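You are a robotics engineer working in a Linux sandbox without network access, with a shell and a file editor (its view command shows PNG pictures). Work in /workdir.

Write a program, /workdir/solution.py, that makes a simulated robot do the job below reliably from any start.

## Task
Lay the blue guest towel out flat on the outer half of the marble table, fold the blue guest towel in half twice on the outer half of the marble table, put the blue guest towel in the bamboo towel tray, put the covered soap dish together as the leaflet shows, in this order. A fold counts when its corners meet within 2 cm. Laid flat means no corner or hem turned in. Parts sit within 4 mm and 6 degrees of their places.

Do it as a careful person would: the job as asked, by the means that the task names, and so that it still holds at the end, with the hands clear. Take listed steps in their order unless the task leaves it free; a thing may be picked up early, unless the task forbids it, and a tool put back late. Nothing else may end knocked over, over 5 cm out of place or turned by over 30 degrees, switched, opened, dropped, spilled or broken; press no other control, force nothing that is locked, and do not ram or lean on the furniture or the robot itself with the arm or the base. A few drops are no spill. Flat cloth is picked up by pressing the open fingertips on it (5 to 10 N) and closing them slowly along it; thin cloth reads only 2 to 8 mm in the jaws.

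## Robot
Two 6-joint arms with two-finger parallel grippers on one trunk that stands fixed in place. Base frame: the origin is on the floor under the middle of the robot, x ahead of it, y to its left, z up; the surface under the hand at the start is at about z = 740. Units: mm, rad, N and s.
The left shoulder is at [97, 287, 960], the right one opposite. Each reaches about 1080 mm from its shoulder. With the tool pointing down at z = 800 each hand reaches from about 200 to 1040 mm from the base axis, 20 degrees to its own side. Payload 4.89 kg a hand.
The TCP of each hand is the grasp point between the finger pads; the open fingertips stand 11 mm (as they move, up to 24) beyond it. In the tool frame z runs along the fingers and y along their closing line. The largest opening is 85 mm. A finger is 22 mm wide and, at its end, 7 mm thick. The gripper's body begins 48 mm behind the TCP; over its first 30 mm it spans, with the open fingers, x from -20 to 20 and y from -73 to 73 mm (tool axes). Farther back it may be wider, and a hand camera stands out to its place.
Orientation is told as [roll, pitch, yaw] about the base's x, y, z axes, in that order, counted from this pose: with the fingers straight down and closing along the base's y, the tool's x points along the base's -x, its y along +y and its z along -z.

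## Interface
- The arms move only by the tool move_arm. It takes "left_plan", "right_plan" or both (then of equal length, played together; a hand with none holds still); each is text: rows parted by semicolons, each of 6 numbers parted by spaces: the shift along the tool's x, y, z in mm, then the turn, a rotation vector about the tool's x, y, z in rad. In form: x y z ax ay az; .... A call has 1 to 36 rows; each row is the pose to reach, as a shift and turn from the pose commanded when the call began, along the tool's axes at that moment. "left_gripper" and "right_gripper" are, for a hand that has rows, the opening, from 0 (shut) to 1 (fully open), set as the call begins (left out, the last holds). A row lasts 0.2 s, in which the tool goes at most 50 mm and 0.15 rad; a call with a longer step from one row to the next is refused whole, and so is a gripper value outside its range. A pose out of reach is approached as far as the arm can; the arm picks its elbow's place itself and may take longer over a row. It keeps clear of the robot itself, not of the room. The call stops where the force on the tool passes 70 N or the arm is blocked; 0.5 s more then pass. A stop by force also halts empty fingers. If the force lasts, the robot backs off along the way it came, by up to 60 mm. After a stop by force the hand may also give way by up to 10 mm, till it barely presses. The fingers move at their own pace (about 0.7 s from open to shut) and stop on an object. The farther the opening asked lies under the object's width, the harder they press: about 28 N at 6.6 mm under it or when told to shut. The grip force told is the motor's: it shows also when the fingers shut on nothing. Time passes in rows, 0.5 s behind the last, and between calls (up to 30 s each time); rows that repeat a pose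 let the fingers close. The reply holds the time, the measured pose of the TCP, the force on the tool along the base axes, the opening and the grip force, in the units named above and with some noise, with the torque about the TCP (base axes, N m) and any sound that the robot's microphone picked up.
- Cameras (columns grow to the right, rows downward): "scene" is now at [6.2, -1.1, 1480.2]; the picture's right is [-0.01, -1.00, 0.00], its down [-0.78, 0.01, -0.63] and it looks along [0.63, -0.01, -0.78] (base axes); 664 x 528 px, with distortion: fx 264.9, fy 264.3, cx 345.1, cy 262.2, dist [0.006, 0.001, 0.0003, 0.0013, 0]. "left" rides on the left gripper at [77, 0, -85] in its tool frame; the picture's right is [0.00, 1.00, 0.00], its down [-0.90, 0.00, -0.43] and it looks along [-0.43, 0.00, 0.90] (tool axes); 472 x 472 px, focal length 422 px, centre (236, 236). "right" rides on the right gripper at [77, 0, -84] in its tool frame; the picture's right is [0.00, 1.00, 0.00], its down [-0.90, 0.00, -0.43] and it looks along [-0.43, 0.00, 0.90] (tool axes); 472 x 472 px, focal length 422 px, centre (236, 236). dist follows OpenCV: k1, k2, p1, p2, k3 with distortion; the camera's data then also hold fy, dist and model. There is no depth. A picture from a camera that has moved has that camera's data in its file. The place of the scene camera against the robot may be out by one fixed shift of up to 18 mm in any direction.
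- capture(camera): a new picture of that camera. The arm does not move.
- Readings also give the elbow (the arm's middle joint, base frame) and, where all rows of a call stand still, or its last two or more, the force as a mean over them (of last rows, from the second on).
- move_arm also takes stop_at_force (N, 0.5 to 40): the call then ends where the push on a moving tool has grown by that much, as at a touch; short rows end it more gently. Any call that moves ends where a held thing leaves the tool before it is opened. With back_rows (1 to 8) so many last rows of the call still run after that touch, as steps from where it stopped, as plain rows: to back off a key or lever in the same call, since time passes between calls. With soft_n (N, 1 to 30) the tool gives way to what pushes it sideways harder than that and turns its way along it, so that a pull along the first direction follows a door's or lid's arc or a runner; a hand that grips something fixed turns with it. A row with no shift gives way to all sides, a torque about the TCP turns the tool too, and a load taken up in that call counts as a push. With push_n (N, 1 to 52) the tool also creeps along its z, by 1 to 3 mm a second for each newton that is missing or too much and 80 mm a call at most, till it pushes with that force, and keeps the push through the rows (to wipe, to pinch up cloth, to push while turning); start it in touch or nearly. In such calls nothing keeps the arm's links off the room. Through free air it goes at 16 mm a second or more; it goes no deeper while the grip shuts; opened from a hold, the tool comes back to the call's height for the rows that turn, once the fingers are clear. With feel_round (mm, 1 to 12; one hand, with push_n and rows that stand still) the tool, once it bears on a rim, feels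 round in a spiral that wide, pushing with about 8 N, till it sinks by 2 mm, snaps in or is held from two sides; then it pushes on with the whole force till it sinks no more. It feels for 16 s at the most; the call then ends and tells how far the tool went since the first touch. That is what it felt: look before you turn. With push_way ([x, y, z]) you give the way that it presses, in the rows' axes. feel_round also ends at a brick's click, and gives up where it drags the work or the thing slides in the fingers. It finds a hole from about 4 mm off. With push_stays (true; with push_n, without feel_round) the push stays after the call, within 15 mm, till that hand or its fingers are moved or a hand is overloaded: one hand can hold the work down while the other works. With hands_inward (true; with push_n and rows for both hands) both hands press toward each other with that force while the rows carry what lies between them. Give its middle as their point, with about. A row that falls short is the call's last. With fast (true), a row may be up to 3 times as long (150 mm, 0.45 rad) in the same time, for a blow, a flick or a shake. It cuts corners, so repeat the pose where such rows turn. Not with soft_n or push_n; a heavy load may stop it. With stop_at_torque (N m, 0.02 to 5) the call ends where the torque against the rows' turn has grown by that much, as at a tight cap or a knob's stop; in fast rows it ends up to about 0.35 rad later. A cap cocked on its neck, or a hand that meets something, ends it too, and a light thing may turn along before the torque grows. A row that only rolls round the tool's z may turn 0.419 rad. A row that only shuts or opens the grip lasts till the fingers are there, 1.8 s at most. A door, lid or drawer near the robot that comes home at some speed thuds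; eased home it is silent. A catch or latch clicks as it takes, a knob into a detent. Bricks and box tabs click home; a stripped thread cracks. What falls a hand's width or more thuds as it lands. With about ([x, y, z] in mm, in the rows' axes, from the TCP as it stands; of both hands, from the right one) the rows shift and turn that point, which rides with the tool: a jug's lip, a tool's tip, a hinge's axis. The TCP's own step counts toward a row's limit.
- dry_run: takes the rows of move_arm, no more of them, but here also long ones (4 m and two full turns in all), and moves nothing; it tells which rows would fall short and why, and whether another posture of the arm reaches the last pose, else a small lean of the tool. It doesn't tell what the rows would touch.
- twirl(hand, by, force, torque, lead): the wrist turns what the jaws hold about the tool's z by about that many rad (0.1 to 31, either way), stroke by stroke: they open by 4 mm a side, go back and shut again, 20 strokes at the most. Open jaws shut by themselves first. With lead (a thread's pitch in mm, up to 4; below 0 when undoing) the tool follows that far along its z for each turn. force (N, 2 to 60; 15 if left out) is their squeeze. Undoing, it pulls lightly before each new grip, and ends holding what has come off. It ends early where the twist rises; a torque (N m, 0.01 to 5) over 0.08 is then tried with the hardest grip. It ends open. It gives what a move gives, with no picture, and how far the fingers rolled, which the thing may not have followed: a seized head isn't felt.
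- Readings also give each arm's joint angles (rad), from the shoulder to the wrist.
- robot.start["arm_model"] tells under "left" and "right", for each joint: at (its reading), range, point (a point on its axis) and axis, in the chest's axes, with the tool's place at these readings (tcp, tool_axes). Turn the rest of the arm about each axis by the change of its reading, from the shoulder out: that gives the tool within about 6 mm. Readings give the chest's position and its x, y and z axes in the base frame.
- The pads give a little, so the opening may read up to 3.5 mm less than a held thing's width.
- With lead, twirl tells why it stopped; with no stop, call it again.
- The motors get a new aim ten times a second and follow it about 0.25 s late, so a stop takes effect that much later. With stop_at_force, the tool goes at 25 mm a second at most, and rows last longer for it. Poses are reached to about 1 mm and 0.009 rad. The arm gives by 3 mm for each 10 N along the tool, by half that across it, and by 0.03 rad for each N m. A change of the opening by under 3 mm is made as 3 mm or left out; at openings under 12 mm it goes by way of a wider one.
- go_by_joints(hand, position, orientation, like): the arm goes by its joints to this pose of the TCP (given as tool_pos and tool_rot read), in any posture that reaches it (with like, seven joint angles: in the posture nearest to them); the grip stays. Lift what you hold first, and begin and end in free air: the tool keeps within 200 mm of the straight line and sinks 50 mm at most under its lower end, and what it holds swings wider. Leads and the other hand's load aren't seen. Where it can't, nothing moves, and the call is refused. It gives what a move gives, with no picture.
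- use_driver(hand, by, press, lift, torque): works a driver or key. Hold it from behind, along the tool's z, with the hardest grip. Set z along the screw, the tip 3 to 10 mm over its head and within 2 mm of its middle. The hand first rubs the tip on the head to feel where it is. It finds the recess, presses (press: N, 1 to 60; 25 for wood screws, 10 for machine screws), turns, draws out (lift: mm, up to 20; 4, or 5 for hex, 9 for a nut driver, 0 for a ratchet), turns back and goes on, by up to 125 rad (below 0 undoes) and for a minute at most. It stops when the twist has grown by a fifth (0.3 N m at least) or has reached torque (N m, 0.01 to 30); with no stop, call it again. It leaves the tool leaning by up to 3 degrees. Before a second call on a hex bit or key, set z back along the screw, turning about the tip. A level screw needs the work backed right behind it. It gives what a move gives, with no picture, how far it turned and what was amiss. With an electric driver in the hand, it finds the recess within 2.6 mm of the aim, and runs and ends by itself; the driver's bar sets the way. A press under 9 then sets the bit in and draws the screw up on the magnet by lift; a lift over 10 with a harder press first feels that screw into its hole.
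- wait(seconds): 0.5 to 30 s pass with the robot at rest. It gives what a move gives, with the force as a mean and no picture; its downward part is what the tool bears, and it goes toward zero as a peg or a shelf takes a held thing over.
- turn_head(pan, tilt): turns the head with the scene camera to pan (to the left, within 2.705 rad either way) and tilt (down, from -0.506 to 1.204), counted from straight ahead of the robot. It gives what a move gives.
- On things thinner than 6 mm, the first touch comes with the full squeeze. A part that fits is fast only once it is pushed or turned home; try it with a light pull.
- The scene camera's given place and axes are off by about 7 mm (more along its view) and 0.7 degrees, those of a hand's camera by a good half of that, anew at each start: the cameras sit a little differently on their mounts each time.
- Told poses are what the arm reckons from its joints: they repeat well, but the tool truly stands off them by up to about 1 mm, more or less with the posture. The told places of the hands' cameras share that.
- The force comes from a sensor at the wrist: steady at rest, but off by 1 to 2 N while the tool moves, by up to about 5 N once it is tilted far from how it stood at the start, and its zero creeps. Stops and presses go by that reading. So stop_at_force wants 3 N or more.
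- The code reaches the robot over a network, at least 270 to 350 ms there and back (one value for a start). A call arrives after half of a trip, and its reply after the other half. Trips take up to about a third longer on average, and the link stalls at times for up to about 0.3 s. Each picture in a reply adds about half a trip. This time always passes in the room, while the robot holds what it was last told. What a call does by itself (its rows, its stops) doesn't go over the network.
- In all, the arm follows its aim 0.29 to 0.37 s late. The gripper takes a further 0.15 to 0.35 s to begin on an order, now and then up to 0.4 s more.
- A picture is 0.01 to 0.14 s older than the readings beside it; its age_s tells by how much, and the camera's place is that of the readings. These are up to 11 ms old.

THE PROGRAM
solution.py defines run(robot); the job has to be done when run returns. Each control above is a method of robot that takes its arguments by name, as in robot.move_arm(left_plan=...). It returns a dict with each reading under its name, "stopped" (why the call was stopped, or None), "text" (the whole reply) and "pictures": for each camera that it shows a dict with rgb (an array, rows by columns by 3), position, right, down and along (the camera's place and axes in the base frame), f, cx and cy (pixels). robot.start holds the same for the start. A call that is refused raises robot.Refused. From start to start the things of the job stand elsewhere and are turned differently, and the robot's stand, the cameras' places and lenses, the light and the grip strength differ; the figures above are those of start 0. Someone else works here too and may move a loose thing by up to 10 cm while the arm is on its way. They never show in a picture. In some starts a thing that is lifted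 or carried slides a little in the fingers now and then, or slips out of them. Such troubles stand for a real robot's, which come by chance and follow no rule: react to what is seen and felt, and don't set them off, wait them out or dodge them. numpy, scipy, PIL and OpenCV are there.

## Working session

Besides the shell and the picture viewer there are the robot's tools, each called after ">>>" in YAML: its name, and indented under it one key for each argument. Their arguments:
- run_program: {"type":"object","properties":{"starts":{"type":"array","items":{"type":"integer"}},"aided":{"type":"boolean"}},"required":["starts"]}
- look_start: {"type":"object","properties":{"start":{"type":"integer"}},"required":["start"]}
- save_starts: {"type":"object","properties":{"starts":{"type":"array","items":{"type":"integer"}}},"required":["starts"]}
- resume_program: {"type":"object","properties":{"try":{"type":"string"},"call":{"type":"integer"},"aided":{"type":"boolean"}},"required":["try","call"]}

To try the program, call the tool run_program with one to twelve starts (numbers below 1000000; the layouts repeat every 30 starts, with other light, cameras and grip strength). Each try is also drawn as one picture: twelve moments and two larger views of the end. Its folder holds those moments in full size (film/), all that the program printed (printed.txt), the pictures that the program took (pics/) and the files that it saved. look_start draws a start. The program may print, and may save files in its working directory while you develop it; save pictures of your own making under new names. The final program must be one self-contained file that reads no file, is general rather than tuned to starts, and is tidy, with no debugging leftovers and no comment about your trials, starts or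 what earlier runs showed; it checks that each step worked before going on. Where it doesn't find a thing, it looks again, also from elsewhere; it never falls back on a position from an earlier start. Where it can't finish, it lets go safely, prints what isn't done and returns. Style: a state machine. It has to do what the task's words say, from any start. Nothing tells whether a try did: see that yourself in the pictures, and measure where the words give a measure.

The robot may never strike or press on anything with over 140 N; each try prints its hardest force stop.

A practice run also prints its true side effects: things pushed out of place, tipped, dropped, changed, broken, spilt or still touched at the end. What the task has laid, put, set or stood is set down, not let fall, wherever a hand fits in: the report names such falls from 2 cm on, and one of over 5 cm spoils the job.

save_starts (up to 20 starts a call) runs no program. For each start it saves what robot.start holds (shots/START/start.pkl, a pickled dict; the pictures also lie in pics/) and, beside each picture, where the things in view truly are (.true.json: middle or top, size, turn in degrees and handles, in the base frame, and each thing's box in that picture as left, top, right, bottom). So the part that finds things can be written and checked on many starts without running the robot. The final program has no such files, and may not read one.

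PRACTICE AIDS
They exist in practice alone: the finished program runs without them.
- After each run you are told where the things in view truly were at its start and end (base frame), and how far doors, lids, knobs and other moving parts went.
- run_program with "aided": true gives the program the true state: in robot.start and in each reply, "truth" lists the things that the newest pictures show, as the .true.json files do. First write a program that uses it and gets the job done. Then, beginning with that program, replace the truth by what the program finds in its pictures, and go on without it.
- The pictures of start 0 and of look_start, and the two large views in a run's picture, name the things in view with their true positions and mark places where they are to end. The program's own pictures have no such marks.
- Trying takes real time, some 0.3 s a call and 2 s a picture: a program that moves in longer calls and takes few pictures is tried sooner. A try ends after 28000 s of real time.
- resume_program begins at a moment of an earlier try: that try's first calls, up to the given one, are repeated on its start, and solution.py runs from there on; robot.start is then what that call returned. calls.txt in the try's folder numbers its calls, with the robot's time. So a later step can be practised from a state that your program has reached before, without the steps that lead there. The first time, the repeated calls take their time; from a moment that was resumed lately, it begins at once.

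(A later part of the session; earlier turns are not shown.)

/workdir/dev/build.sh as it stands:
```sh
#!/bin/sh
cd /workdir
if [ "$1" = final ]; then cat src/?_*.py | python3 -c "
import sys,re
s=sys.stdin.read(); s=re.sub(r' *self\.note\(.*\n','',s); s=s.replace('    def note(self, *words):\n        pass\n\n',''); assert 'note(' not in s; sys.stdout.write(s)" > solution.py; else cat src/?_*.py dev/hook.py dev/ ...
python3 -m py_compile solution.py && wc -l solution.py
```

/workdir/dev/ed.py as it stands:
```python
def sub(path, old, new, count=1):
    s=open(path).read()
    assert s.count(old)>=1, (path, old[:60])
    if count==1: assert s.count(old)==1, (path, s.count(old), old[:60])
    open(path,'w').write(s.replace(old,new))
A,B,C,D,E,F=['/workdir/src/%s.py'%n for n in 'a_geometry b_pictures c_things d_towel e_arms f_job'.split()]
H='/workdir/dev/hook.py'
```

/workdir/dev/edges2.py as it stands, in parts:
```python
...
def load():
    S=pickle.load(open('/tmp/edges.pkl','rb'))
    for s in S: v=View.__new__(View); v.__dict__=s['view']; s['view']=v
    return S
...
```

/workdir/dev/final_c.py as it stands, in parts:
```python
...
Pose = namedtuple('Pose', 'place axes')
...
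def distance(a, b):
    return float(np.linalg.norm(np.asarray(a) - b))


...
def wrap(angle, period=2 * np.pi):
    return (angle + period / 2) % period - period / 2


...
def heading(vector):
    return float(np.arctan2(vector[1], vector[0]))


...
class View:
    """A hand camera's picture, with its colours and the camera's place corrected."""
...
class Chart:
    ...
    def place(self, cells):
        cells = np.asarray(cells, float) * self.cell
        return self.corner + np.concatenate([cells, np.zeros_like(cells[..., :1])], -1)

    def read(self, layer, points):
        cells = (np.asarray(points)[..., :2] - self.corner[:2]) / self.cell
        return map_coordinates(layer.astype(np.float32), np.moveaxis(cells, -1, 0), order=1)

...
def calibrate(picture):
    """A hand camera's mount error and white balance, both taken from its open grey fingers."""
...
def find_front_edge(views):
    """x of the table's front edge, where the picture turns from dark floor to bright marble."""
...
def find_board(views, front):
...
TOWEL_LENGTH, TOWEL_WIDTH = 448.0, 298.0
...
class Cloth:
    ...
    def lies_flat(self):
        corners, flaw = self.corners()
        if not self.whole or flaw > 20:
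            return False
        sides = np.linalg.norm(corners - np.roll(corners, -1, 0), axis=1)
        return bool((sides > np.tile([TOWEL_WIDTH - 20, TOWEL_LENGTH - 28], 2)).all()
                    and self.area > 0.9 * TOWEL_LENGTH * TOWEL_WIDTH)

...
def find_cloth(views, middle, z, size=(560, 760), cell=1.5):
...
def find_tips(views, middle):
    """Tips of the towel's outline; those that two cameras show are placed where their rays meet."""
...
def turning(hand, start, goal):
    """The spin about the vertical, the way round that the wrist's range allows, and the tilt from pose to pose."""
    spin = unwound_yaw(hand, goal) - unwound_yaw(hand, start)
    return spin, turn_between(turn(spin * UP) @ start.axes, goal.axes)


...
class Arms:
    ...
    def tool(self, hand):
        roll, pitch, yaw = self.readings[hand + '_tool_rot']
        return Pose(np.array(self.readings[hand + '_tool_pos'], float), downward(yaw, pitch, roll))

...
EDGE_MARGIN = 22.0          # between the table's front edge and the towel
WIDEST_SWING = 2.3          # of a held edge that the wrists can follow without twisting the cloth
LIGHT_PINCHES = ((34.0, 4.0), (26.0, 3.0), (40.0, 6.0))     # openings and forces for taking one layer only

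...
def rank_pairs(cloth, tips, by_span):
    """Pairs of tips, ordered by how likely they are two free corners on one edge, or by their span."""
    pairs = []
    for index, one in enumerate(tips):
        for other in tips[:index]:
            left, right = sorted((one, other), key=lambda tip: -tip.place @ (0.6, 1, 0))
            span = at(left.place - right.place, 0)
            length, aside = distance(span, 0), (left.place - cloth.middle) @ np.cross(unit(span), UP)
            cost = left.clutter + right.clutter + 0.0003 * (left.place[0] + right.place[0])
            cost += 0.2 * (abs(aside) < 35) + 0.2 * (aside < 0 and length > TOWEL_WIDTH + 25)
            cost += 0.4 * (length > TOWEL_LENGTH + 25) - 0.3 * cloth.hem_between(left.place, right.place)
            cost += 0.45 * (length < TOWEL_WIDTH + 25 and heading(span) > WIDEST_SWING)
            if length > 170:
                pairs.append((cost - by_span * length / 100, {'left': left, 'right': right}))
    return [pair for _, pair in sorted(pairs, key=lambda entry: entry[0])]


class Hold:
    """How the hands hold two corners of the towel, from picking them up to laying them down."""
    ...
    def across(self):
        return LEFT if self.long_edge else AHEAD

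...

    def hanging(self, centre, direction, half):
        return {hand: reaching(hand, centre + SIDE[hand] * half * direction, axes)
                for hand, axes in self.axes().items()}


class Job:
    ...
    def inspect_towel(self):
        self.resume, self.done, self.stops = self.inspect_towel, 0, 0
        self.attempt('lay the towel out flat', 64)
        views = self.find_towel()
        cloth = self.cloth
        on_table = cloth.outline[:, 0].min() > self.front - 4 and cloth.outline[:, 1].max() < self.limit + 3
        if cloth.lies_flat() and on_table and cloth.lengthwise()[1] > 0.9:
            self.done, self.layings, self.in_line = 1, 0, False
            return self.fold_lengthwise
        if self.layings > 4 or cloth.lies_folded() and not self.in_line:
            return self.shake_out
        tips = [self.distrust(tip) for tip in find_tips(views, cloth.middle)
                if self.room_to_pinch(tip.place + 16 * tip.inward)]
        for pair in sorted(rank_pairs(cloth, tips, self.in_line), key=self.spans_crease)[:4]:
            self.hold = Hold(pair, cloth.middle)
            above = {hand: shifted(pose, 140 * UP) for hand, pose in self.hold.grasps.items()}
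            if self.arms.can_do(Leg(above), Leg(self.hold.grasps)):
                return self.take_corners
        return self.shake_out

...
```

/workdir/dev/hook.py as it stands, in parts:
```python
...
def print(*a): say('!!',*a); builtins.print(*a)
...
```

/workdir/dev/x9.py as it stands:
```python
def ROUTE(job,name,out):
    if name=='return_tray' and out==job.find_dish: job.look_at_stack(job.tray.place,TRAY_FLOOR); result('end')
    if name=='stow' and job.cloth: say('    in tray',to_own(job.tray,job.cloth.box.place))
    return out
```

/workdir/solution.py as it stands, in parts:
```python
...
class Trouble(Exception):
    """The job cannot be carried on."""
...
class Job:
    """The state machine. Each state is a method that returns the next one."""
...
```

```bash
cd /workdir && cat > dev/t33.py <<'E'
import sys, json, glob, os, numpy as np, cv2, importlib.util
from multiprocessing import Pool
sp=importlib.util.spec_from_file_location('S','/workdir/dev/final_c.py'); S=importlib.util.module_from_spec(sp); sp.loader.exec_module(S)
def pic(f):
    p=json.load(open(f[:-4]+'.json')); p['rgb']=cv2.imread(f)[...,::-1]; return p
def twist(h,centre):
    sw=S.wrap(S.heading(h.across())-S.heading(h.span))
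    hang=h.hanging(centre,h.across(),112)
    return [np.degrees(S.turning(k,h.grasps[k],hang[k])[0]-sw) for k in S.HANDS], np.degrees(sw), [np.degrees(S.turning(k,h.grasps[k],hang[k])[0]) for k in S.HANDS]
def one(d):
    out=[]
    fs=sorted([f for f in glob.glob(d+'/pics/*.png') if 'scene' not in f and not os.path.basename(f).startswith('000')],key=lambda f:int(os.path.basename(f).split('_')[0]))
    P=[pic(f) for f in fs]; num=lambda i:os.path.basename(fs[i]).split('_')[0]
    cal={'left':S.calibrate(P[0]),'right':S.calibrate(P[1])}
    V=lambda i:S.View(P[i],cal['left' if 'left' in fs[i] else 'right'])
    front=S.find_front_edge([V(0),V(1)]); b=S.find_board([V(2)],front)
    if not b: return out
    my=b.place[1]-400
    calls=[l.split() for l in open(d+'/calls.txt')]; caps=[i for i,c in enumerate(calls) if c[3]=='capture']
    for i in range(4,len(fs)-3):
        if not('left' in fs[i] and 'right' in fs[i+1] and P[i]['position'][2]>1200 and P[i]['right'][2]<-0.1 and P[i+1]['right'][2]>0.1): continue
        if not('left' in fs[i+2] and 'right' in fs[i+3] and P[i+2]['position'][2]<1060): continue
        views=[V(i),V(i+1)]; c=S.find_cloth(views,np.array([front+175,my,740.]),746.5)
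        if not c or c.lies_flat(): continue
        tips=S.find_tips(views,c.middle); g=[V(k).tool.place for k in (i+2,i+3)]
        if len(tips)<2: continue
        pr={k:min(tips,key=lambda t:S.distance((t.place+16*t.inward)[:2],p[:2])) for k,p in zip(S.HANDS,g)}
        if max(S.distance((pr[k].place+16*pr[k].inward)[:2],p[:2]) for k,p in zip(S.HANDS,g))>25: continue
        h=S.Hold(pr,c.middle); tw,sw,spin=twist(h,np.array([front+115,my+30,1150]))
        seg=calls[caps[i+3]:caps[i+4]] if i+4<len(caps) else calls[caps[i+3]:]
        out.append((max(map(abs,tw)),'%s %s len %.0f head %.0f long %d swing %.0f spin %s twist %s calls %d %s'%(d[-12:],num(i+1),S.distance(h.span,0),np.degrees(S.heading(h.span)),h.long_edge,sw,np.round(spin),np.round(tw),len(seg),'WAIT' if any(x[3]=='wait' for x in seg) else '')))
    return out
if __name__=='__main__':
    R=sum(Pool(8).map(one,sorted(glob.glob('/workdir/runs/03[034]_start*'))),[])
    R.sort(reverse=True); print(len(R))
    for k,(t,s) in enumerate(R):
        if k<16 or 'WAIT' in s: print(k,s)
E
nproc; time OMP_NUM_THREADS=1 timeout 150 python3 dev/t33.py
```

```text
2
91
0 030_start109 070 len 287 head 146 long 0 swing -146 spin [-146.  211.] twist [  0. 357.] calls 13 
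1 033_start111 180 len 286 head 148 long 0 swing -148 spin [ 194. -146.] twist [341.   2.] calls 16 
2 033_start118 099 len 250 head 134 long 0 swing -134 spin [-142.  206.] twist [ -8. 340.] calls 13 
3 034_start142 049 len 269 head 141 long 0 swing -141 spin [-140.  190.] twist [  0. 331.] calls 22 WAIT
4 033_start112 049 len 269 head 141 long 0 swing -141 spin [-139.  188.] twist [  1. 329.] calls 18 WAIT
5 034_start142 235 len 457 head 101 long 1 swing -11 spin [-30.  69.] twist [-19.  80.] calls 12 
6 033_start117 226 len 473 head 95 long 1 swing -5 spin [-25.  71.] twist [-20.  75.] calls 12 
7 033_start111 139 len 471 head 96 long 1 swing -6 spin [-27.  64.] twist [-21.  70.] calls 12 
8 030_start100 217 len 444 head 95 long 1 swing -5 spin [-18.  65.] twist [-13.  70.] calls 12 
9 033_start112 162 len 473 head 99 long 1 swing -9 spin [-39.  54.] twist [-30.  63.] calls 12 
10 033_start111 023 len 256 head 62 long 0 swing -62 spin [ -55. -121.] twist [  7. -58.] calls 12 
11 033_start117 471 len 476 head 86 long 1 swing 4 spin [62.  5.] twist [58.  1.] calls 12 
12 033_start117 566 len 418 head 106 long 1 swing -16 spin [-71.   8.] twist [-55.  24.] calls 12 
13 034_start137 023 len 254 head 70 long 0 swing -70 spin [ -47. -125.] twist [ 24. -55.] calls 13 
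14 033_start118 051 len 373 head 79 long 1 swing 11 spin [-30.  65.] twist [-41.  55.] calls 17 
15 030_start100 023 len 263 head 64 long 0 swing -64 spin [ -58. -118.] twist [  6. -54.] calls 13 
70 033_start117 415 len 273 head -25 long 0 swing 25 spin [ 4. 25.] twist [-21.   0.] calls 15 WAIT
real	0m27.427s
user	0m49.462s
sys	0m2.633s
```

```bash
cd /workdir && python3 - <<'E'
import sys; sys.path.insert(0,'dev')
from ed import *
sub(F,"WIDEST_SWING = 2.3          # of a held edge that the wrists can follow without twisting the cloth\n","")
sub(F,"            cost += 0.45 * (length < TOWEL_WIDTH + 25 and heading(span) > WIDEST_SWING)\n","")
sub(F,"""    def hanging(self, centre, direction, half):""","""    def winds_up(self):
        \"\"\"Whether a wrist could follow the edge only the long way round, winding the cloth on its fingers.\"\"\"
        swing = wrap(heading(self.across()) - heading(self.span))
        spins = [turning(hand, self.grasps[hand], Pose(self.grasps[hand].place, axes))[0]
                 for hand, axes in self.axes().items()]
        return any(abs(spin - swing) > np.pi for spin in spins)

    def hanging(self, centre, direction, half):""")
s=open(F).read(); i=s.index('for pair in sorted(rank_pairs'); print(s[i-300:i+600])
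E
```

```text
            return self.fold_lengthwise
        if self.layings > 4 or cloth.lies_folded() and not self.in_line:
            return self.shake_out
        tips = [self.distrust(tip) for tip in find_tips(views, cloth.middle)
                if self.room_to_pinch(tip.place + 16 * tip.inward)]
        for pair in sorted(rank_pairs(cloth, tips, self.in_line), key=self.spans_crease)[:4]:
            self.hold = Hold(pair, cloth.middle)
            above = {hand: shifted(pose, 140 * UP) for hand, pose in self.hold.grasps.items()}
            if self.arms.can_do(Leg(above), Leg(self.hold.grasps)):
                return self.take_corners
        return self.shake_out

    def take_corners(self):
        """Look closely whether the two corners still lie there, and pinch them."""
        self.layings += 1
        grasps, tips = self.hold.grasps, self.hold.tips
        views = self.arms.look_from(
```

```bash
cd /workdir && python3 - <<'E'
import sys; sys.path.insert(0,'dev')
from ed import *
sub(F,"""        for pair in sorted(rank_pairs(cloth, tips, self.in_line), key=self.spans_crease)[:4]:
            self.hold = Hold(pair, cloth.middle)
""","""        pairs = sorted(rank_pairs(cloth, tips, self.in_line), key=self.spans_crease)
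        holds = [Hold(pair, cloth.middle) for pair in pairs]
        for self.hold in [hold for hold in holds if not hold.winds_up()][:4]:
""")
E
sh dev/build.sh final && cp solution.py dev/final_d.py && diff dev/final_c.py dev/final_d.py
sed -e "s#final_c.py#final_d.py#" -e "s#'WAIT' if any#'WAIT' if h.winds_up() or 0 and any#" dev/t33.py > dev/t34.py && OMP_NUM_THREADS=1 timeout 150 python3 dev/t34.py | cut -c1-130 | grep -n -e WAIT -e '^[0-9]*$'
sh dev/build.sh dev/x9.py && cd dev && for k in 0 1 5; do timeout 100 python3 mock2.py $k 2>&1 | tail -3; done; cd .. ; cp dev/final_d.py solution.py
```

```text
1933 solution.py
1010d1009
< WIDEST_SWING = 2.3          # of a held edge that the wrists can follow without twisting the cloth
1080d1078
<             cost += 0.45 * (length < TOWEL_WIDTH + 25 and heading(span) > WIDEST_SWING)
1113a1112,1118
>     def winds_up(self):
>         """Whether a wrist could follow the edge only the long way round, winding the cloth on its fingers."""
>         swing = wrap(heading(self.across()) - heading(self.span))
>         spins = [turning(hand, self.grasps[hand], Pose(self.grasps[hand].place, axes))[0]
>                  for hand, axes in self.axes().items()]
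>         return any(abs(spin - swing) > np.pi for spin in spins)
> 
1303,1304c1308,1310
<         for pair in sorted(rank_pairs(cloth, tips, self.in_line), key=self.spans_crease)[:4]:
<             self.hold = Hold(pair, cloth.middle)
---
>         pairs = sorted(rank_pairs(cloth, tips, self.in_line), key=self.spans_crease)
>         holds = [Hold(pair, cloth.middle) for pair in pairs]
>         for self.hold in [hold for hold in holds if not hold.winds_up()][:4]:
1:91
2:0 030_start109 070 len 287 head 146 long 0 swing -146 spin [-146.  211.] twist [  0. 357.] calls 13 WAIT
3:1 033_start111 180 len 286 head 148 long 0 swing -148 spin [ 194. -146.] twist [341.   2.] calls 16 WAIT
4:2 033_start118 099 len 250 head 134 long 0 swing -134 spin [-142.  206.] twist [ -8. 340.] calls 13 WAIT
5:3 034_start142 049 len 269 head 141 long 0 swing -141 spin [-140.  190.] twist [  0. 331.] calls 22 WAIT
6:4 033_start112 049 len 269 head 141 long 0 swing -141 spin [-139.  188.] twist [  1. 329.] calls 18 WAIT
2049 solution.py
sim time 316.4999999999999
sim time 319.29999999999984
sim time 316.0999999999999
```

```bash
cd /workdir && cat > dev/x22.py <<'E'


counted_attempt = Job.attempt


def timed_attempt(self, what, limit):
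    if self.arms.readings['t'] > 1400:
        raise Trouble('out of time')
    return counted_attempt(self, what, limit)


Job.attempt = timed_attempt
E
cat dev/final_d.py dev/x22.py > solution.py && python3 -c "import solution; print('ok')"
```

```text
ok
```

>>> run_program:
  starts: [131,132,133,134,136,138,141,148,160,169,172,176]

```text
start 131: the program ran to its end; ended at 368 s after 193 calls; force stops 0; side effects: none; picture: runs/037_start131/film.png
truly, at the start (base frame, mm): blue guest towel middle [548.0, 130.0, 758.0], its own corners [[655.0, 51.0, 746.0], [538.0, 81.0, 743.0], [414.0, 53.0, 768.0], [547.0, 288.0, 747.0]], 33% lying open; outer half of the marble table top [563.0, 150.0, 740.0], turned 90.0 degrees; tray top [496.0, -232.0, 746.0], turned -91.0 degrees; bamboo drain grid middle [412.0, 586.0, 755.0], turned -180.0 degrees; lavender guest soap middle [377.0, 405.0, 756.0], turned -73.0 degrees; lavender guest soap middle [443.0, 499.0, 759.0], turned 159.0 degrees; china soap dish cover middle [683.0, 505.0, 787.0], turned -90.0 degrees; soap dish leaflet middle [800.0, 154.0, 873.0], turned -73.0 degrees; china soap dish middle [570.0, 505.0, 758.0], turned -90.0 degrees; bamboo towel tray middle [496.0, -232.0, 754.0], turned -91.0 degrees; soap board middle [558.0, 505.0, 744.0], turned -90.0 degrees
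truly, at the end (base frame, mm): blue guest towel middle [511.0, -245.0, 760.0], its own corners [[437.0, -353.0, 754.0], [439.0, -342.0, 749.0], [435.0, -346.0, 767.0], [442.0, -353.0, 760.0]], 26% lying open; outer half of the marble table top [563.0, 150.0, 740.0], turned 90.0 degrees; tray top [497.0, -232.0, 746.0], turned -91.0 degrees; china soap dish cover middle [570.0, 505.0, 795.0], turned -90.0 degrees; china soap dish middle [570.0, 505.0, 758.0], turned -90.0 degrees; soap board middle [558.0, 505.0, 744.0], turned -90.0 degrees; bamboo towel tray middle [497.0, -232.0, 754.0], turned -91.0 degrees; soap dish leaflet middle [814.0, 159.0, 873.0], turned -77.0 degrees

start 132: the program ran to its end; ended at 370 s after 190 calls; force stops 0; side effects: none; picture: runs/037_start132/film.png
truly, at the start (base frame, mm): blue guest towel middle [613.0, 166.0, 759.0], its own corners [[716.0, 85.0, 743.0], [602.0, 119.0, 742.0], [474.0, 94.0, 763.0], [625.0, 328.0, 746.0]], 33% lying open; outer half of the marble table top [613.0, 100.0, 740.0], turned 90.0 degrees; tray top [537.0, -306.0, 746.0], turned -91.0 degrees; bamboo drain grid middle [488.0, 559.0, 758.0], turned -15.0 degrees; lavender guest soap middle [471.0, 371.0, 759.0], turned 85.0 degrees; lavender guest soap middle [443.0, 462.0, 759.0], turned -7.0 degrees; china soap dish cover middle [766.0, 551.0, 785.0], turned 36.0 degrees; china soap dish middle [620.0, 455.0, 758.0], turned -90.0 degrees; soap board middle [608.0, 455.0, 744.0], turned -90.0 degrees
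truly, at the end (base frame, mm): blue guest towel middle [545.0, -315.0, 760.0], its own corners [[481.0, -429.0, 753.0], [482.0, -416.0, 749.0], [475.0, -417.0, 767.0], [474.0, -427.0, 758.0]], 26% lying open; outer half of the marble table top [613.0, 100.0, 740.0], turned 90.0 degrees; tray top [538.0, -307.0, 746.0], turned -91.0 degrees; china soap dish cover middle [621.0, 456.0, 795.0], turned 90.0 degrees; china soap dish middle [620.0, 455.0, 758.0], turned -90.0 degrees; soap board middle [608.0, 455.0, 744.0], turned -90.0 degrees; bamboo towel tray middle [538.0, -307.0, 754.0], turned -91.0 degrees; soap dish leaflet middle [909.0, 142.0, 873.0], turned -86.0 degrees

start 133: the program ran to its end; ended at 351 s after 190 calls; force stops 0; side effects: none; picture: runs/037_start133/film.png
truly, at the start (base frame, mm): blue guest towel middle [639.0, 171.0, 762.0], its own corners [[734.0, 95.0, 743.0], [627.0, 134.0, 742.0], [529.0, 93.0, 776.0], [661.0, 330.0, 747.0]], 29% lying open; outer half of the marble table top [613.0, 150.0, 740.0], turned 90.0 degrees; tray top [547.0, -187.0, 746.0], turned -87.0 degrees; bamboo drain grid middle [466.0, 589.0, 755.0], turned -53.0 degrees; lavender guest soap middle [449.0, 420.0, 759.0], turned -101.0 degrees; lavender guest soap middle [530.0, 482.0, 759.0], turned -63.0 degrees; china soap dish cover middle [733.0, 505.0, 787.0], turned -90.0 degrees; soap board middle [608.0, 505.0, 744.0], turned -90.0 degrees; china soap dish middle [620.0, 505.0, 758.0], turned -90.0 degrees; bamboo towel tray middle [547.0, -187.0, 754.0], turned -87.0 degrees
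truly, at the end (base frame, mm): blue guest towel middle [562.0, -193.0, 757.0], its own corners [[495.0, -308.0, 754.0], [493.0, -290.0, 749.0], [495.0, -294.0, 767.0], [494.0, -306.0, 759.0]], 27% lying open; outer half of the marble table top [613.0, 150.0, 740.0], turned 90.0 degrees; tray top [549.0, -186.0, 746.0], turned -87.0 degrees; china soap dish cover middle [620.0, 506.0, 795.0], turned -90.0 degrees; china soap dish middle [620.0, 505.0, 758.0], turned -90.0 degrees; soap board middle [608.0, 505.0, 744.0], turned -90.0 degrees; bamboo towel tray middle [549.0, -186.0, 754.0], turned -87.0 degrees; soap dish leaflet middle [935.0, 216.0, 873.0], turned -79.0 degrees

start 134: the program ran to its end; ended at 355 s after 190 calls; force stops 0; side effects: none; picture: runs/037_start134/film.png
truly, at the start (base frame, mm): blue guest towel middle [635.0, 183.0, 760.0], its own corners [[717.0, 83.0, 743.0], [610.0, 139.0, 743.0], [480.0, 148.0, 743.0], [682.0, 340.0, 748.0]], 34% lying open; outer half of the marble table top [613.0, 150.0, 740.0], turned 90.0 degrees; tray top [539.0, -262.0, 746.0], turned -89.0 degrees; bamboo drain grid middle [492.0, 596.0, 759.0], turned -156.0 degrees; lavender guest soap middle [460.0, 399.0, 757.0], turned -136.0 degrees; lavender guest soap middle [485.0, 467.0, 759.0], turned 172.0 degrees; china soap dish cover middle [733.0, 505.0, 787.0], turned -90.0 degrees; bamboo towel tray middle [539.0, -262.0, 754.0], turned -89.0 degrees; china soap dish middle [620.0, 505.0, 758.0], turned -90.0 degrees; soap board middle [608.0, 505.0, 744.0], turned -90.0 degrees
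truly, at the end (base frame, mm): blue guest towel middle [546.0, -266.0, 762.0], its own corners [[488.0, -381.0, 754.0], [489.0, -371.0, 749.0], [488.0, -369.0, 766.0], [491.0, -373.0, 760.0]], 25% lying open; outer half of the marble table top [613.0, 150.0, 740.0], turned 90.0 degrees; tray top [539.0, -260.0, 746.0], turned -89.0 degrees; china soap dish cover middle [621.0, 505.0, 795.0], turned -90.0 degrees; china soap dish middle [620.0, 505.0, 758.0], turned -90.0 degrees; soap board middle [608.0, 505.0, 744.0], turned -90.0 degrees; bamboo towel tray middle [539.0, -260.0, 754.0], turned -89.0 degrees; soap dish leaflet middle [935.0, 240.0, 873.0], turned -88.0 degrees

start 136: the program ran to its end; ended at 357 s after 192 calls; force stops 0; side effects: none; picture: runs/037_start136/film.png
truly, at the start (base frame, mm): blue guest towel middle [625.0, 141.0, 762.0], its own corners [[729.0, 74.0, 743.0], [616.0, 104.0, 742.0], [534.0, 60.0, 775.0], [640.0, 304.0, 747.0]], 29% lying open; outer half of the marble table top [613.0, 100.0, 740.0], turned 90.0 degrees; tray top [533.0, -215.0, 746.0], turned -89.0 degrees; bamboo drain grid middle [507.0, 540.0, 759.0], turned -150.0 degrees; lavender guest soap middle [449.0, 349.0, 757.0], turned 89.0 degrees; lavender guest soap middle [508.0, 442.0, 759.0], turned -7.0 degrees; china soap dish cover middle [733.0, 455.0, 787.0], turned -90.0 degrees; china soap dish middle [620.0, 455.0, 758.0], turned -90.0 degrees; soap board middle [608.0, 455.0, 744.0], turned -90.0 degrees; bamboo towel tray middle [533.0, -215.0, 754.0], turned -89.0 degrees; soap dish leaflet middle [903.0, 174.0, 873.0], turned -86.0 degrees
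truly, at the end (base frame, mm): blue guest towel middle [546.0, -222.0, 759.0], its own corners [[491.0, -343.0, 754.0], [490.0, -330.0, 749.0], [487.0, -328.0, 769.0], [489.0, -343.0, 759.0]], 26% lying open; outer half of the marble table top [613.0, 100.0, 740.0], turned 90.0 degrees; tray top [535.0, -216.0, 746.0], turned -89.0 degrees; china soap dish cover middle [621.0, 455.0, 795.0], turned -90.0 degrees; china soap dish middle [620.0, 455.0, 758.0], turned -90.0 degrees; soap board middle [608.0, 455.0, 744.0], turned -90.0 degrees; bamboo towel tray middle [535.0, -216.0, 754.0], turned -89.0 degrees; soap dish leaflet middle [903.0, 174.0, 873.0], turned -86.0 degrees

start 138: the program ran to its end; ended at 365 s after 190 calls; force stops 0; side effects: none; picture: runs/037_start138/film.png
truly, at the start (base frame, mm): blue guest towel middle [575.0, 110.0, 761.0], its own corners [[660.0, 19.0, 743.0], [555.0, 76.0, 743.0], [445.0, 69.0, 786.0], [617.0, 269.0, 748.0]], 32% lying open; outer half of the marble table top [563.0, 50.0, 740.0], turned 90.0 degrees; tray top [493.0, -341.0, 746.0], turned -90.0 degrees; bamboo drain grid middle [469.0, 475.0, 755.0], turned -110.0 degrees; lavender guest soap middle [397.0, 326.0, 759.0], turned 21.0 degrees; lavender guest soap middle [478.0, 355.0, 759.0], turned -93.0 degrees; china soap dish cover middle [683.0, 405.0, 787.0], turned -90.0 degrees; china soap dish middle [570.0, 405.0, 758.0], turned -90.0 degrees; soap board middle [558.0, 405.0, 744.0], turned -90.0 degrees; soap dish leaflet middle [884.0, 192.0, 873.0], turned -100.0 degrees
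truly, at the end (base frame, mm): blue guest towel middle [506.0, -352.0, 759.0], its own corners [[429.0, -456.0, 755.0], [428.0, -444.0, 749.0], [435.0, -449.0, 767.0], [439.0, -459.0, 760.0]], 26% lying open; outer half of the marble table top [563.0, 50.0, 740.0], turned 90.0 degrees; tray top [495.0, -339.0, 746.0], turned -90.0 degrees; china soap dish cover middle [571.0, 406.0, 795.0], turned -90.0 degrees; china soap dish middle [570.0, 405.0, 758.0], turned -90.0 degrees; soap board middle [558.0, 405.0, 744.0], turned -90.0 degrees; bamboo towel tray middle [495.0, -339.0, 754.0], turned -90.0 degrees; soap dish leaflet middle [884.0, 192.0, 873.0], turned -100.0 degrees

start 141: the program ran to its end; ended at 756 s after 382 calls; force stops 0; side effects: none; picture: runs/037_start141/film.png
truly, at the start (base frame, mm): blue guest towel middle [614.0, 179.0, 763.0], its own corners [[708.0, 96.0, 743.0], [595.0, 139.0, 743.0], [509.0, 91.0, 747.0], [631.0, 321.0, 755.0]], 24% lying open; tray top [548.0, -180.0, 746.0], turned -90.0 degrees; bamboo drain grid middle [521.0, 624.0, 755.0], turned -73.0 degrees; lavender guest soap middle [427.0, 582.0, 757.0], turned 55.0 degrees; lavender guest soap middle [711.0, 449.0, 757.0], turned -58.0 degrees; china soap dish cover middle [742.0, 640.0, 787.0], turned 70.0 degrees; bamboo towel tray middle [548.0, -180.0, 754.0], turned -90.0 degrees
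truly, at the end (base frame, mm): blue guest towel middle [557.0, -183.0, 758.0], its own corners [[494.0, -285.0, 770.0], [495.0, -300.0, 759.0], [495.0, -296.0, 754.0], [497.0, -288.0, 749.0]], 26% lying open; outer half of the marble table top [613.0, 200.0, 740.0], turned 90.0 degrees; tray top [549.0, -181.0, 746.0], turned -90.0 degrees; china soap dish cover middle [620.0, 556.0, 795.0], turned 90.0 degrees; china soap dish middle [620.0, 555.0, 758.0], turned -90.0 degrees; soap board middle [608.0, 555.0, 744.0], turned -90.0 degrees; bamboo towel tray middle [549.0, -181.0, 754.0], turned -90.0 degrees; soap dish leaflet middle [915.0, 305.0, 873.0], turned -97.0 degrees
Interrupted: stopped in row 33 (right hand): the held thing left the tool; the commanded pose is now the measured one
Interrupted: stopped in row 6 (left hand): the held thing left the tool; the commanded pose is now the measured one

start 148: the program ran to its end; ended at 484 s after 250 calls; force stops 0; side effects: none; picture: runs/037_start148/film.png
truly, at the start (base frame, mm): blue guest towel middle [654.0, 180.0, 760.0], its own corners [[748.0, 92.0, 743.0], [638.0, 135.0, 743.0], [527.0, 126.0, 785.0], [679.0, 331.0, 778.0]], 32% lying open; outer half of the marble table top [663.0, 100.0, 740.0], turned 90.0 degrees; tray top [598.0, -280.0, 746.0], turned -90.0 degrees; bamboo drain grid middle [553.0, 561.0, 757.0], turned 179.0 degrees; lavender guest soap middle [478.0, 387.0, 757.0], turned 129.0 degrees; lavender guest soap middle [653.0, 351.0, 757.0], turned -12.0 degrees; china soap dish cover middle [783.0, 455.0, 787.0], turned -90.0 degrees; china soap dish middle [670.0, 455.0, 758.0], turned -90.0 degrees; soap board middle [658.0, 455.0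, 744.0], turned -90.0 degrees; bamboo towel tray middle [598.0, -280.0, 754.0], turned -90.0 degrees
truly, at the end (base frame, mm): blue guest towel middle [610.0, -285.0, 759.0], its own corners [[546.0, -400.0, 762.0], [547.0, -384.0, 770.0], [545.0, -393.0, 749.0], [543.0, -399.0, 757.0]], 25% lying open; outer half of the marble table top [663.0, 100.0, 740.0], turned 90.0 degrees; tray top [599.0, -279.0, 746.0], turned -90.0 degrees; china soap dish cover middle [670.0, 455.0, 795.0], turned -90.0 degrees; china soap dish middle [670.0, 455.0, 758.0], turned -90.0 degrees; soap board middle [658.0, 455.0, 744.0], turned -90.0 degrees; soap dish leaflet middle [953.0, 288.0, 873.0], turned -90.0 degrees; bamboo towel tray middle [599.0, -279.0, 754.0], turned -90.0 degrees

start 160: the program ran to its end; ended at 409 s after 214 calls; force stops 0; side effects: none; picture: runs/037_start160/film.png
truly, at the start (base frame, mm): blue guest towel middle [487.0, 90.0, 763.0], its own corners [[586.0, 13.0, 743.0], [470.0, 50.0, 743.0], [376.0, -4.0, 757.0], [494.0, 233.0, 768.0]], 24% lying open; outer half of the marble table top [513.0, 50.0, 740.0], turned 90.0 degrees; tray top [438.0, -337.0, 746.0], turned -88.0 degrees; bamboo drain grid middle [399.0, 442.0, 759.0], turned 164.0 degrees; lavender guest soap middle [362.0, 355.0, 759.0], turned -86.0 degrees; lavender guest soap middle [428.0, 355.0, 759.0], turned -93.0 degrees; china soap dish cover middle [633.0, 405.0, 787.0], turned -90.0 degrees; china soap dish middle [520.0, 405.0, 758.0], turned -90.0 degrees; soap board middle [508.0, 405.0, 744.0], turned -90.0 degrees; soap dish leaflet middle [824.0, 206.0, 873.0], turned -90.0 degrees; bamboo towel tray middle [438.0, -337.0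, 754.0], turned -88.0 degrees
truly, at the end (base frame, mm): blue guest towel middle [454.0, -342.0, 760.0], its own corners [[389.0, -459.0, 754.0], [389.0, -443.0, 749.0], [396.0, -445.0, 771.0], [395.0, -460.0, 760.0]], 26% lying open; outer half of the marble table top [513.0, 50.0, 740.0], turned 90.0 degrees; tray top [439.0, -337.0, 746.0], turned -88.0 degrees; china soap dish cover middle [521.0, 405.0, 795.0], turned -90.0 degrees; china soap dish middle [520.0, 405.0, 758.0], turned -90.0 degrees; soap board middle [508.0, 405.0, 744.0], turned -90.0 degrees; bamboo towel tray middle [439.0, -337.0, 754.0], turned -88.0 degrees; soap dish leaflet middle [824.0, 206.0, 873.0], turned -90.0 degrees

start 169: the program ran to its end; ended at 359 s after 190 calls; force stops 0; side effects: none; picture: runs/037_start169/film.png
truly, at the start (base frame, mm): blue guest towel middle [695.0, 121.0, 759.0], its own corners [[786.0, 23.0, 743.0], [675.0, 79.0, 743.0], [536.0, 94.0, 760.0], [753.0, 277.0, 746.0]], 34% lying open; outer half of the marble table top [663.0, 100.0, 740.0], turned 90.0 degrees; tray top [585.0, -182.0, 746.0], turned -93.0 degrees; bamboo drain grid middle [538.0, 555.0, 755.0], turned -85.0 degrees; lavender guest soap middle [498.0, 413.0, 759.0], turned 51.0 degrees; lavender guest soap middle [562.0, 349.0, 757.0], turned 77.0 degrees; china soap dish cover middle [776.0, 484.0, 787.0], turned -85.0 degrees; bamboo towel tray middle [585.0, -182.0, 754.0], turned -93.0 degrees; china soap dish middle [670.0, 455.0, 758.0], turned -90.0 degrees; soap board middle [658.0, 455.0, 744.0], turned -90.0 degrees
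truly, at the end (base frame, mm): blue guest towel middle [592.0, -193.0, 762.0], its own corners [[521.0, -302.0, 754.0], [525.0, -291.0, 749.0], [520.0, -289.0, 767.0], [525.0, -298.0, 760.0]], 25% lying open; outer half of the marble table top [663.0, 100.0, 740.0], turned 90.0 degrees; tray top [586.0, -181.0, 746.0], turned -93.0 degrees; china soap dish cover middle [670.0, 456.0, 795.0], turned -90.0 degrees; china soap dish middle [670.0, 455.0, 758.0], turned -90.0 degrees; soap board middle [658.0, 455.0, 744.0], turned -90.0 degrees; soap dish leaflet middle [982.0, 240.0, 873.0], turned -92.0 degrees; bamboo towel tray middle [586.0, -181.0, 754.0], turned -93.0 degrees

start 172: the program ran to its end; ended at 515 s after 260 calls; force stops 0; side effects: none; picture: runs/037_start172/film.png
truly, at the start (base frame, mm): blue guest towel middle [599.0, 114.0, 761.0], its own corners [[703.0, 41.0, 743.0], [589.0, 70.0, 742.0], [458.0, 51.0, 774.0], [606.0, 282.0, 748.0]], 33% lying open; tray top [586.0, -225.0, 746.0], turned -90.0 degrees; bamboo drain grid middle [441.0, 459.0, 759.0], turned 86.0 degrees; lavender guest soap middle [448.0, 302.0, 757.0], turned 74.0 degrees; lavender guest soap middle [528.0, 355.0, 759.0], turned -93.0 degrees; china soap dish cover middle [733.0, 405.0, 787.0], turned -90.0 degrees; china soap dish middle [620.0, 405.0, 758.0], turned -90.0 degrees; soap board middle [608.0, 405.0, 744.0], turned -90.0 degrees; bamboo towel tray middle [586.0, -225.0, 754.0], turned -90.0 degrees
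truly, at the end (base frame, mm): blue guest towel middle [599.0, -228.0, 761.0], its own corners [[531.0, -344.0, 754.0], [535.0, -332.0, 749.0], [529.0, -326.0, 766.0], [528.0, -330.0, 760.0]], 25% lying open; outer half of the marble table top [613.0, 50.0, 740.0], turned 90.0 degrees; tray top [589.0, -225.0, 746.0], turned -91.0 degrees; china soap dish cover middle [620.0, 406.0, 795.0], turned -90.0 degrees; china soap dish middle [620.0, 405.0, 758.0], turned -90.0 degrees; soap board middle [608.0, 405.0, 744.0], turned -90.0 degrees; soap dish leaflet middle [905.0, 136.0, 873.0], turned -93.0 degrees; bamboo towel tray middle [589.0, -225.0, 754.0], turned -91.0 degrees
Interrupted: the left hand fell short

start 176: the program ran to its end; ended at 381 s after 194 calls; force stops 0; side effects: none; picture: runs/037_start176/film.png
truly, at the start (base frame, mm): blue guest towel middle [506.0, 39.0, 761.0], its own corners [[603.0, -35.0, 743.0], [497.0, 3.0, 743.0], [374.0, -34.0, 747.0], [518.0, 199.0, 747.0]], 32% lying open; outer half of the marble table top [513.0, 50.0, 740.0], turned 90.0 degrees; tray top [438.0, -273.0, 746.0], turned -88.0 degrees; bamboo drain grid middle [413.0, 506.0, 758.0], turned -3.0 degrees; lavender guest soap middle [347.0, 334.0, 759.0], turned 91.0 degrees; lavender guest soap middle [441.0, 322.0, 759.0], turned -82.0 degrees; china soap dish cover middle [682.0, 491.0, 785.0], turned -168.0 degrees; soap dish leaflet middle [782.0, 57.0, 873.0], turned -72.0 degrees; china soap dish middle [520.0, 405.0, 758.0], turned -90.0 degrees; soap board middle [508.0, 405.0, 744.0], turned -90.0 degrees; bamboo towel tray middle [438.0, -273.0, 754.0], turned -88.0 degrees
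truly, at the end (base frame, mm): blue guest towel middle [451.0, -280.0, 761.0], its own corners [[391.0, -398.0, 754.0], [390.0, -386.0, 749.0], [387.0, -385.0, 768.0], [395.0, -392.0, 760.0]], 25% lying open; outer half of the marble table top [513.0, 50.0, 740.0], turned 90.0 degrees; tray top [439.0, -274.0, 746.0], turned -88.0 degrees; china soap dish cover middle [521.0, 407.0, 795.0], turned -90.0 degrees; china soap dish middle [520.0, 405.0, 758.0], turned -90.0 degrees; soap board middle [508.0, 405.0, 744.0], turned -90.0 degrees; bamboo towel tray middle [439.0, -274.0, 754.0], turned -88.0 degrees
```

```bash
cd /workdir && cp dev/final_d.py solution.py && python3 - <<'E'
import numpy as np, itertools
C={131:[[437,-353],[439,-342],[435,-346],[442,-353]],
132:[[481,-429],[482,-416],[475,-417],[474,-427]],
133:[[495,-308],[493,-290],[495,-294],[494,-306]],
134:[[488,-381],[489,-371],[488,-369],[491,-373]],
136:[[491,-343],[490,-330],[487,-328],[489,-343]],
138:[[429,-456],[428,-444],[435,-449],[439,-459]],
141:[[494,-285],[495,-300],[495,-296],[497,-288]],
148:[[546,-400],[547,-384],[545,-393],[543,-399]],
160:[[389,-459],[389,-443],[396,-445],[395,-460]],
169:[[521,-302],[525,-291],[520,-289],[525,-298]],
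172:[[531,-344],[535,-332],[529,-326],[528,-330]],
176:[[391,-398],[390,-386],[387,-385],[395,-392]]}
for k,c in C.items():
    c=np.array(c,float)
    print(k,round(max(np.linalg.norm(a-b) for a,b in itertools.combinations(c,2)),1))
E
python3 dev/v31.py 037
```

```text
131 11.4
132 13.6
133 18.1
134 12.0
136 15.5
138 18.6
141 15.0
148 16.0
160 18.0
169 13.0
172 18.1
176 13.6
131 [(array([ 0.3, -0.7,  0.2]), -1.1), (array([0.6, 0.9, 0.5]), 0.1)]
132 [(array([0.1, 0.6, 1.9]), -0.0), (array([-0. ,  1.2,  1.6]), -0.0)]
133 [(array([ 0.9, -1.1,  1.7]), 0.1), (array([0.5, 0.1, 1.6]), -0.1)]
134 [(array([ 1.4, -0.2,  1.6]), -0.1), (array([0.9, 0.7, 1.4]), -0.2)]
136 [(array([ 1.1, -0.4,  1.8]), 0.3), (array([1.1, 0.6, 1.5]), -0.1)]
138 [(array([0.4, 1.2, 1.2]), 0.4), (array([1.4, 1.8, 1.9]), -0.5)]
141 [(array([-0.5, -0.4,  0.8]), -0.0), (array([-0.6,  1. ,  1.7]), -0.4)]
148 [(array([ 0.3, -0.1,  1.9]), 0.6), (array([ 0.6, -0. ,  1.4]), 0.4)]
160 no soap picture
169 [(array([1.4, 0.2, 1.2]), 0.5), (array([2. , 1.4, 2.4]), -0.2)]
172 [(array([-1.8, -0.4,  1.5]), 0.5), (array([-0.6,  1.5,  2.6]), 0.4)]
176 [(array([ 1.4, -0.2,  0.2]), 0.3), (array([1.7, 1.5, 0.3]), 0.1)]
```

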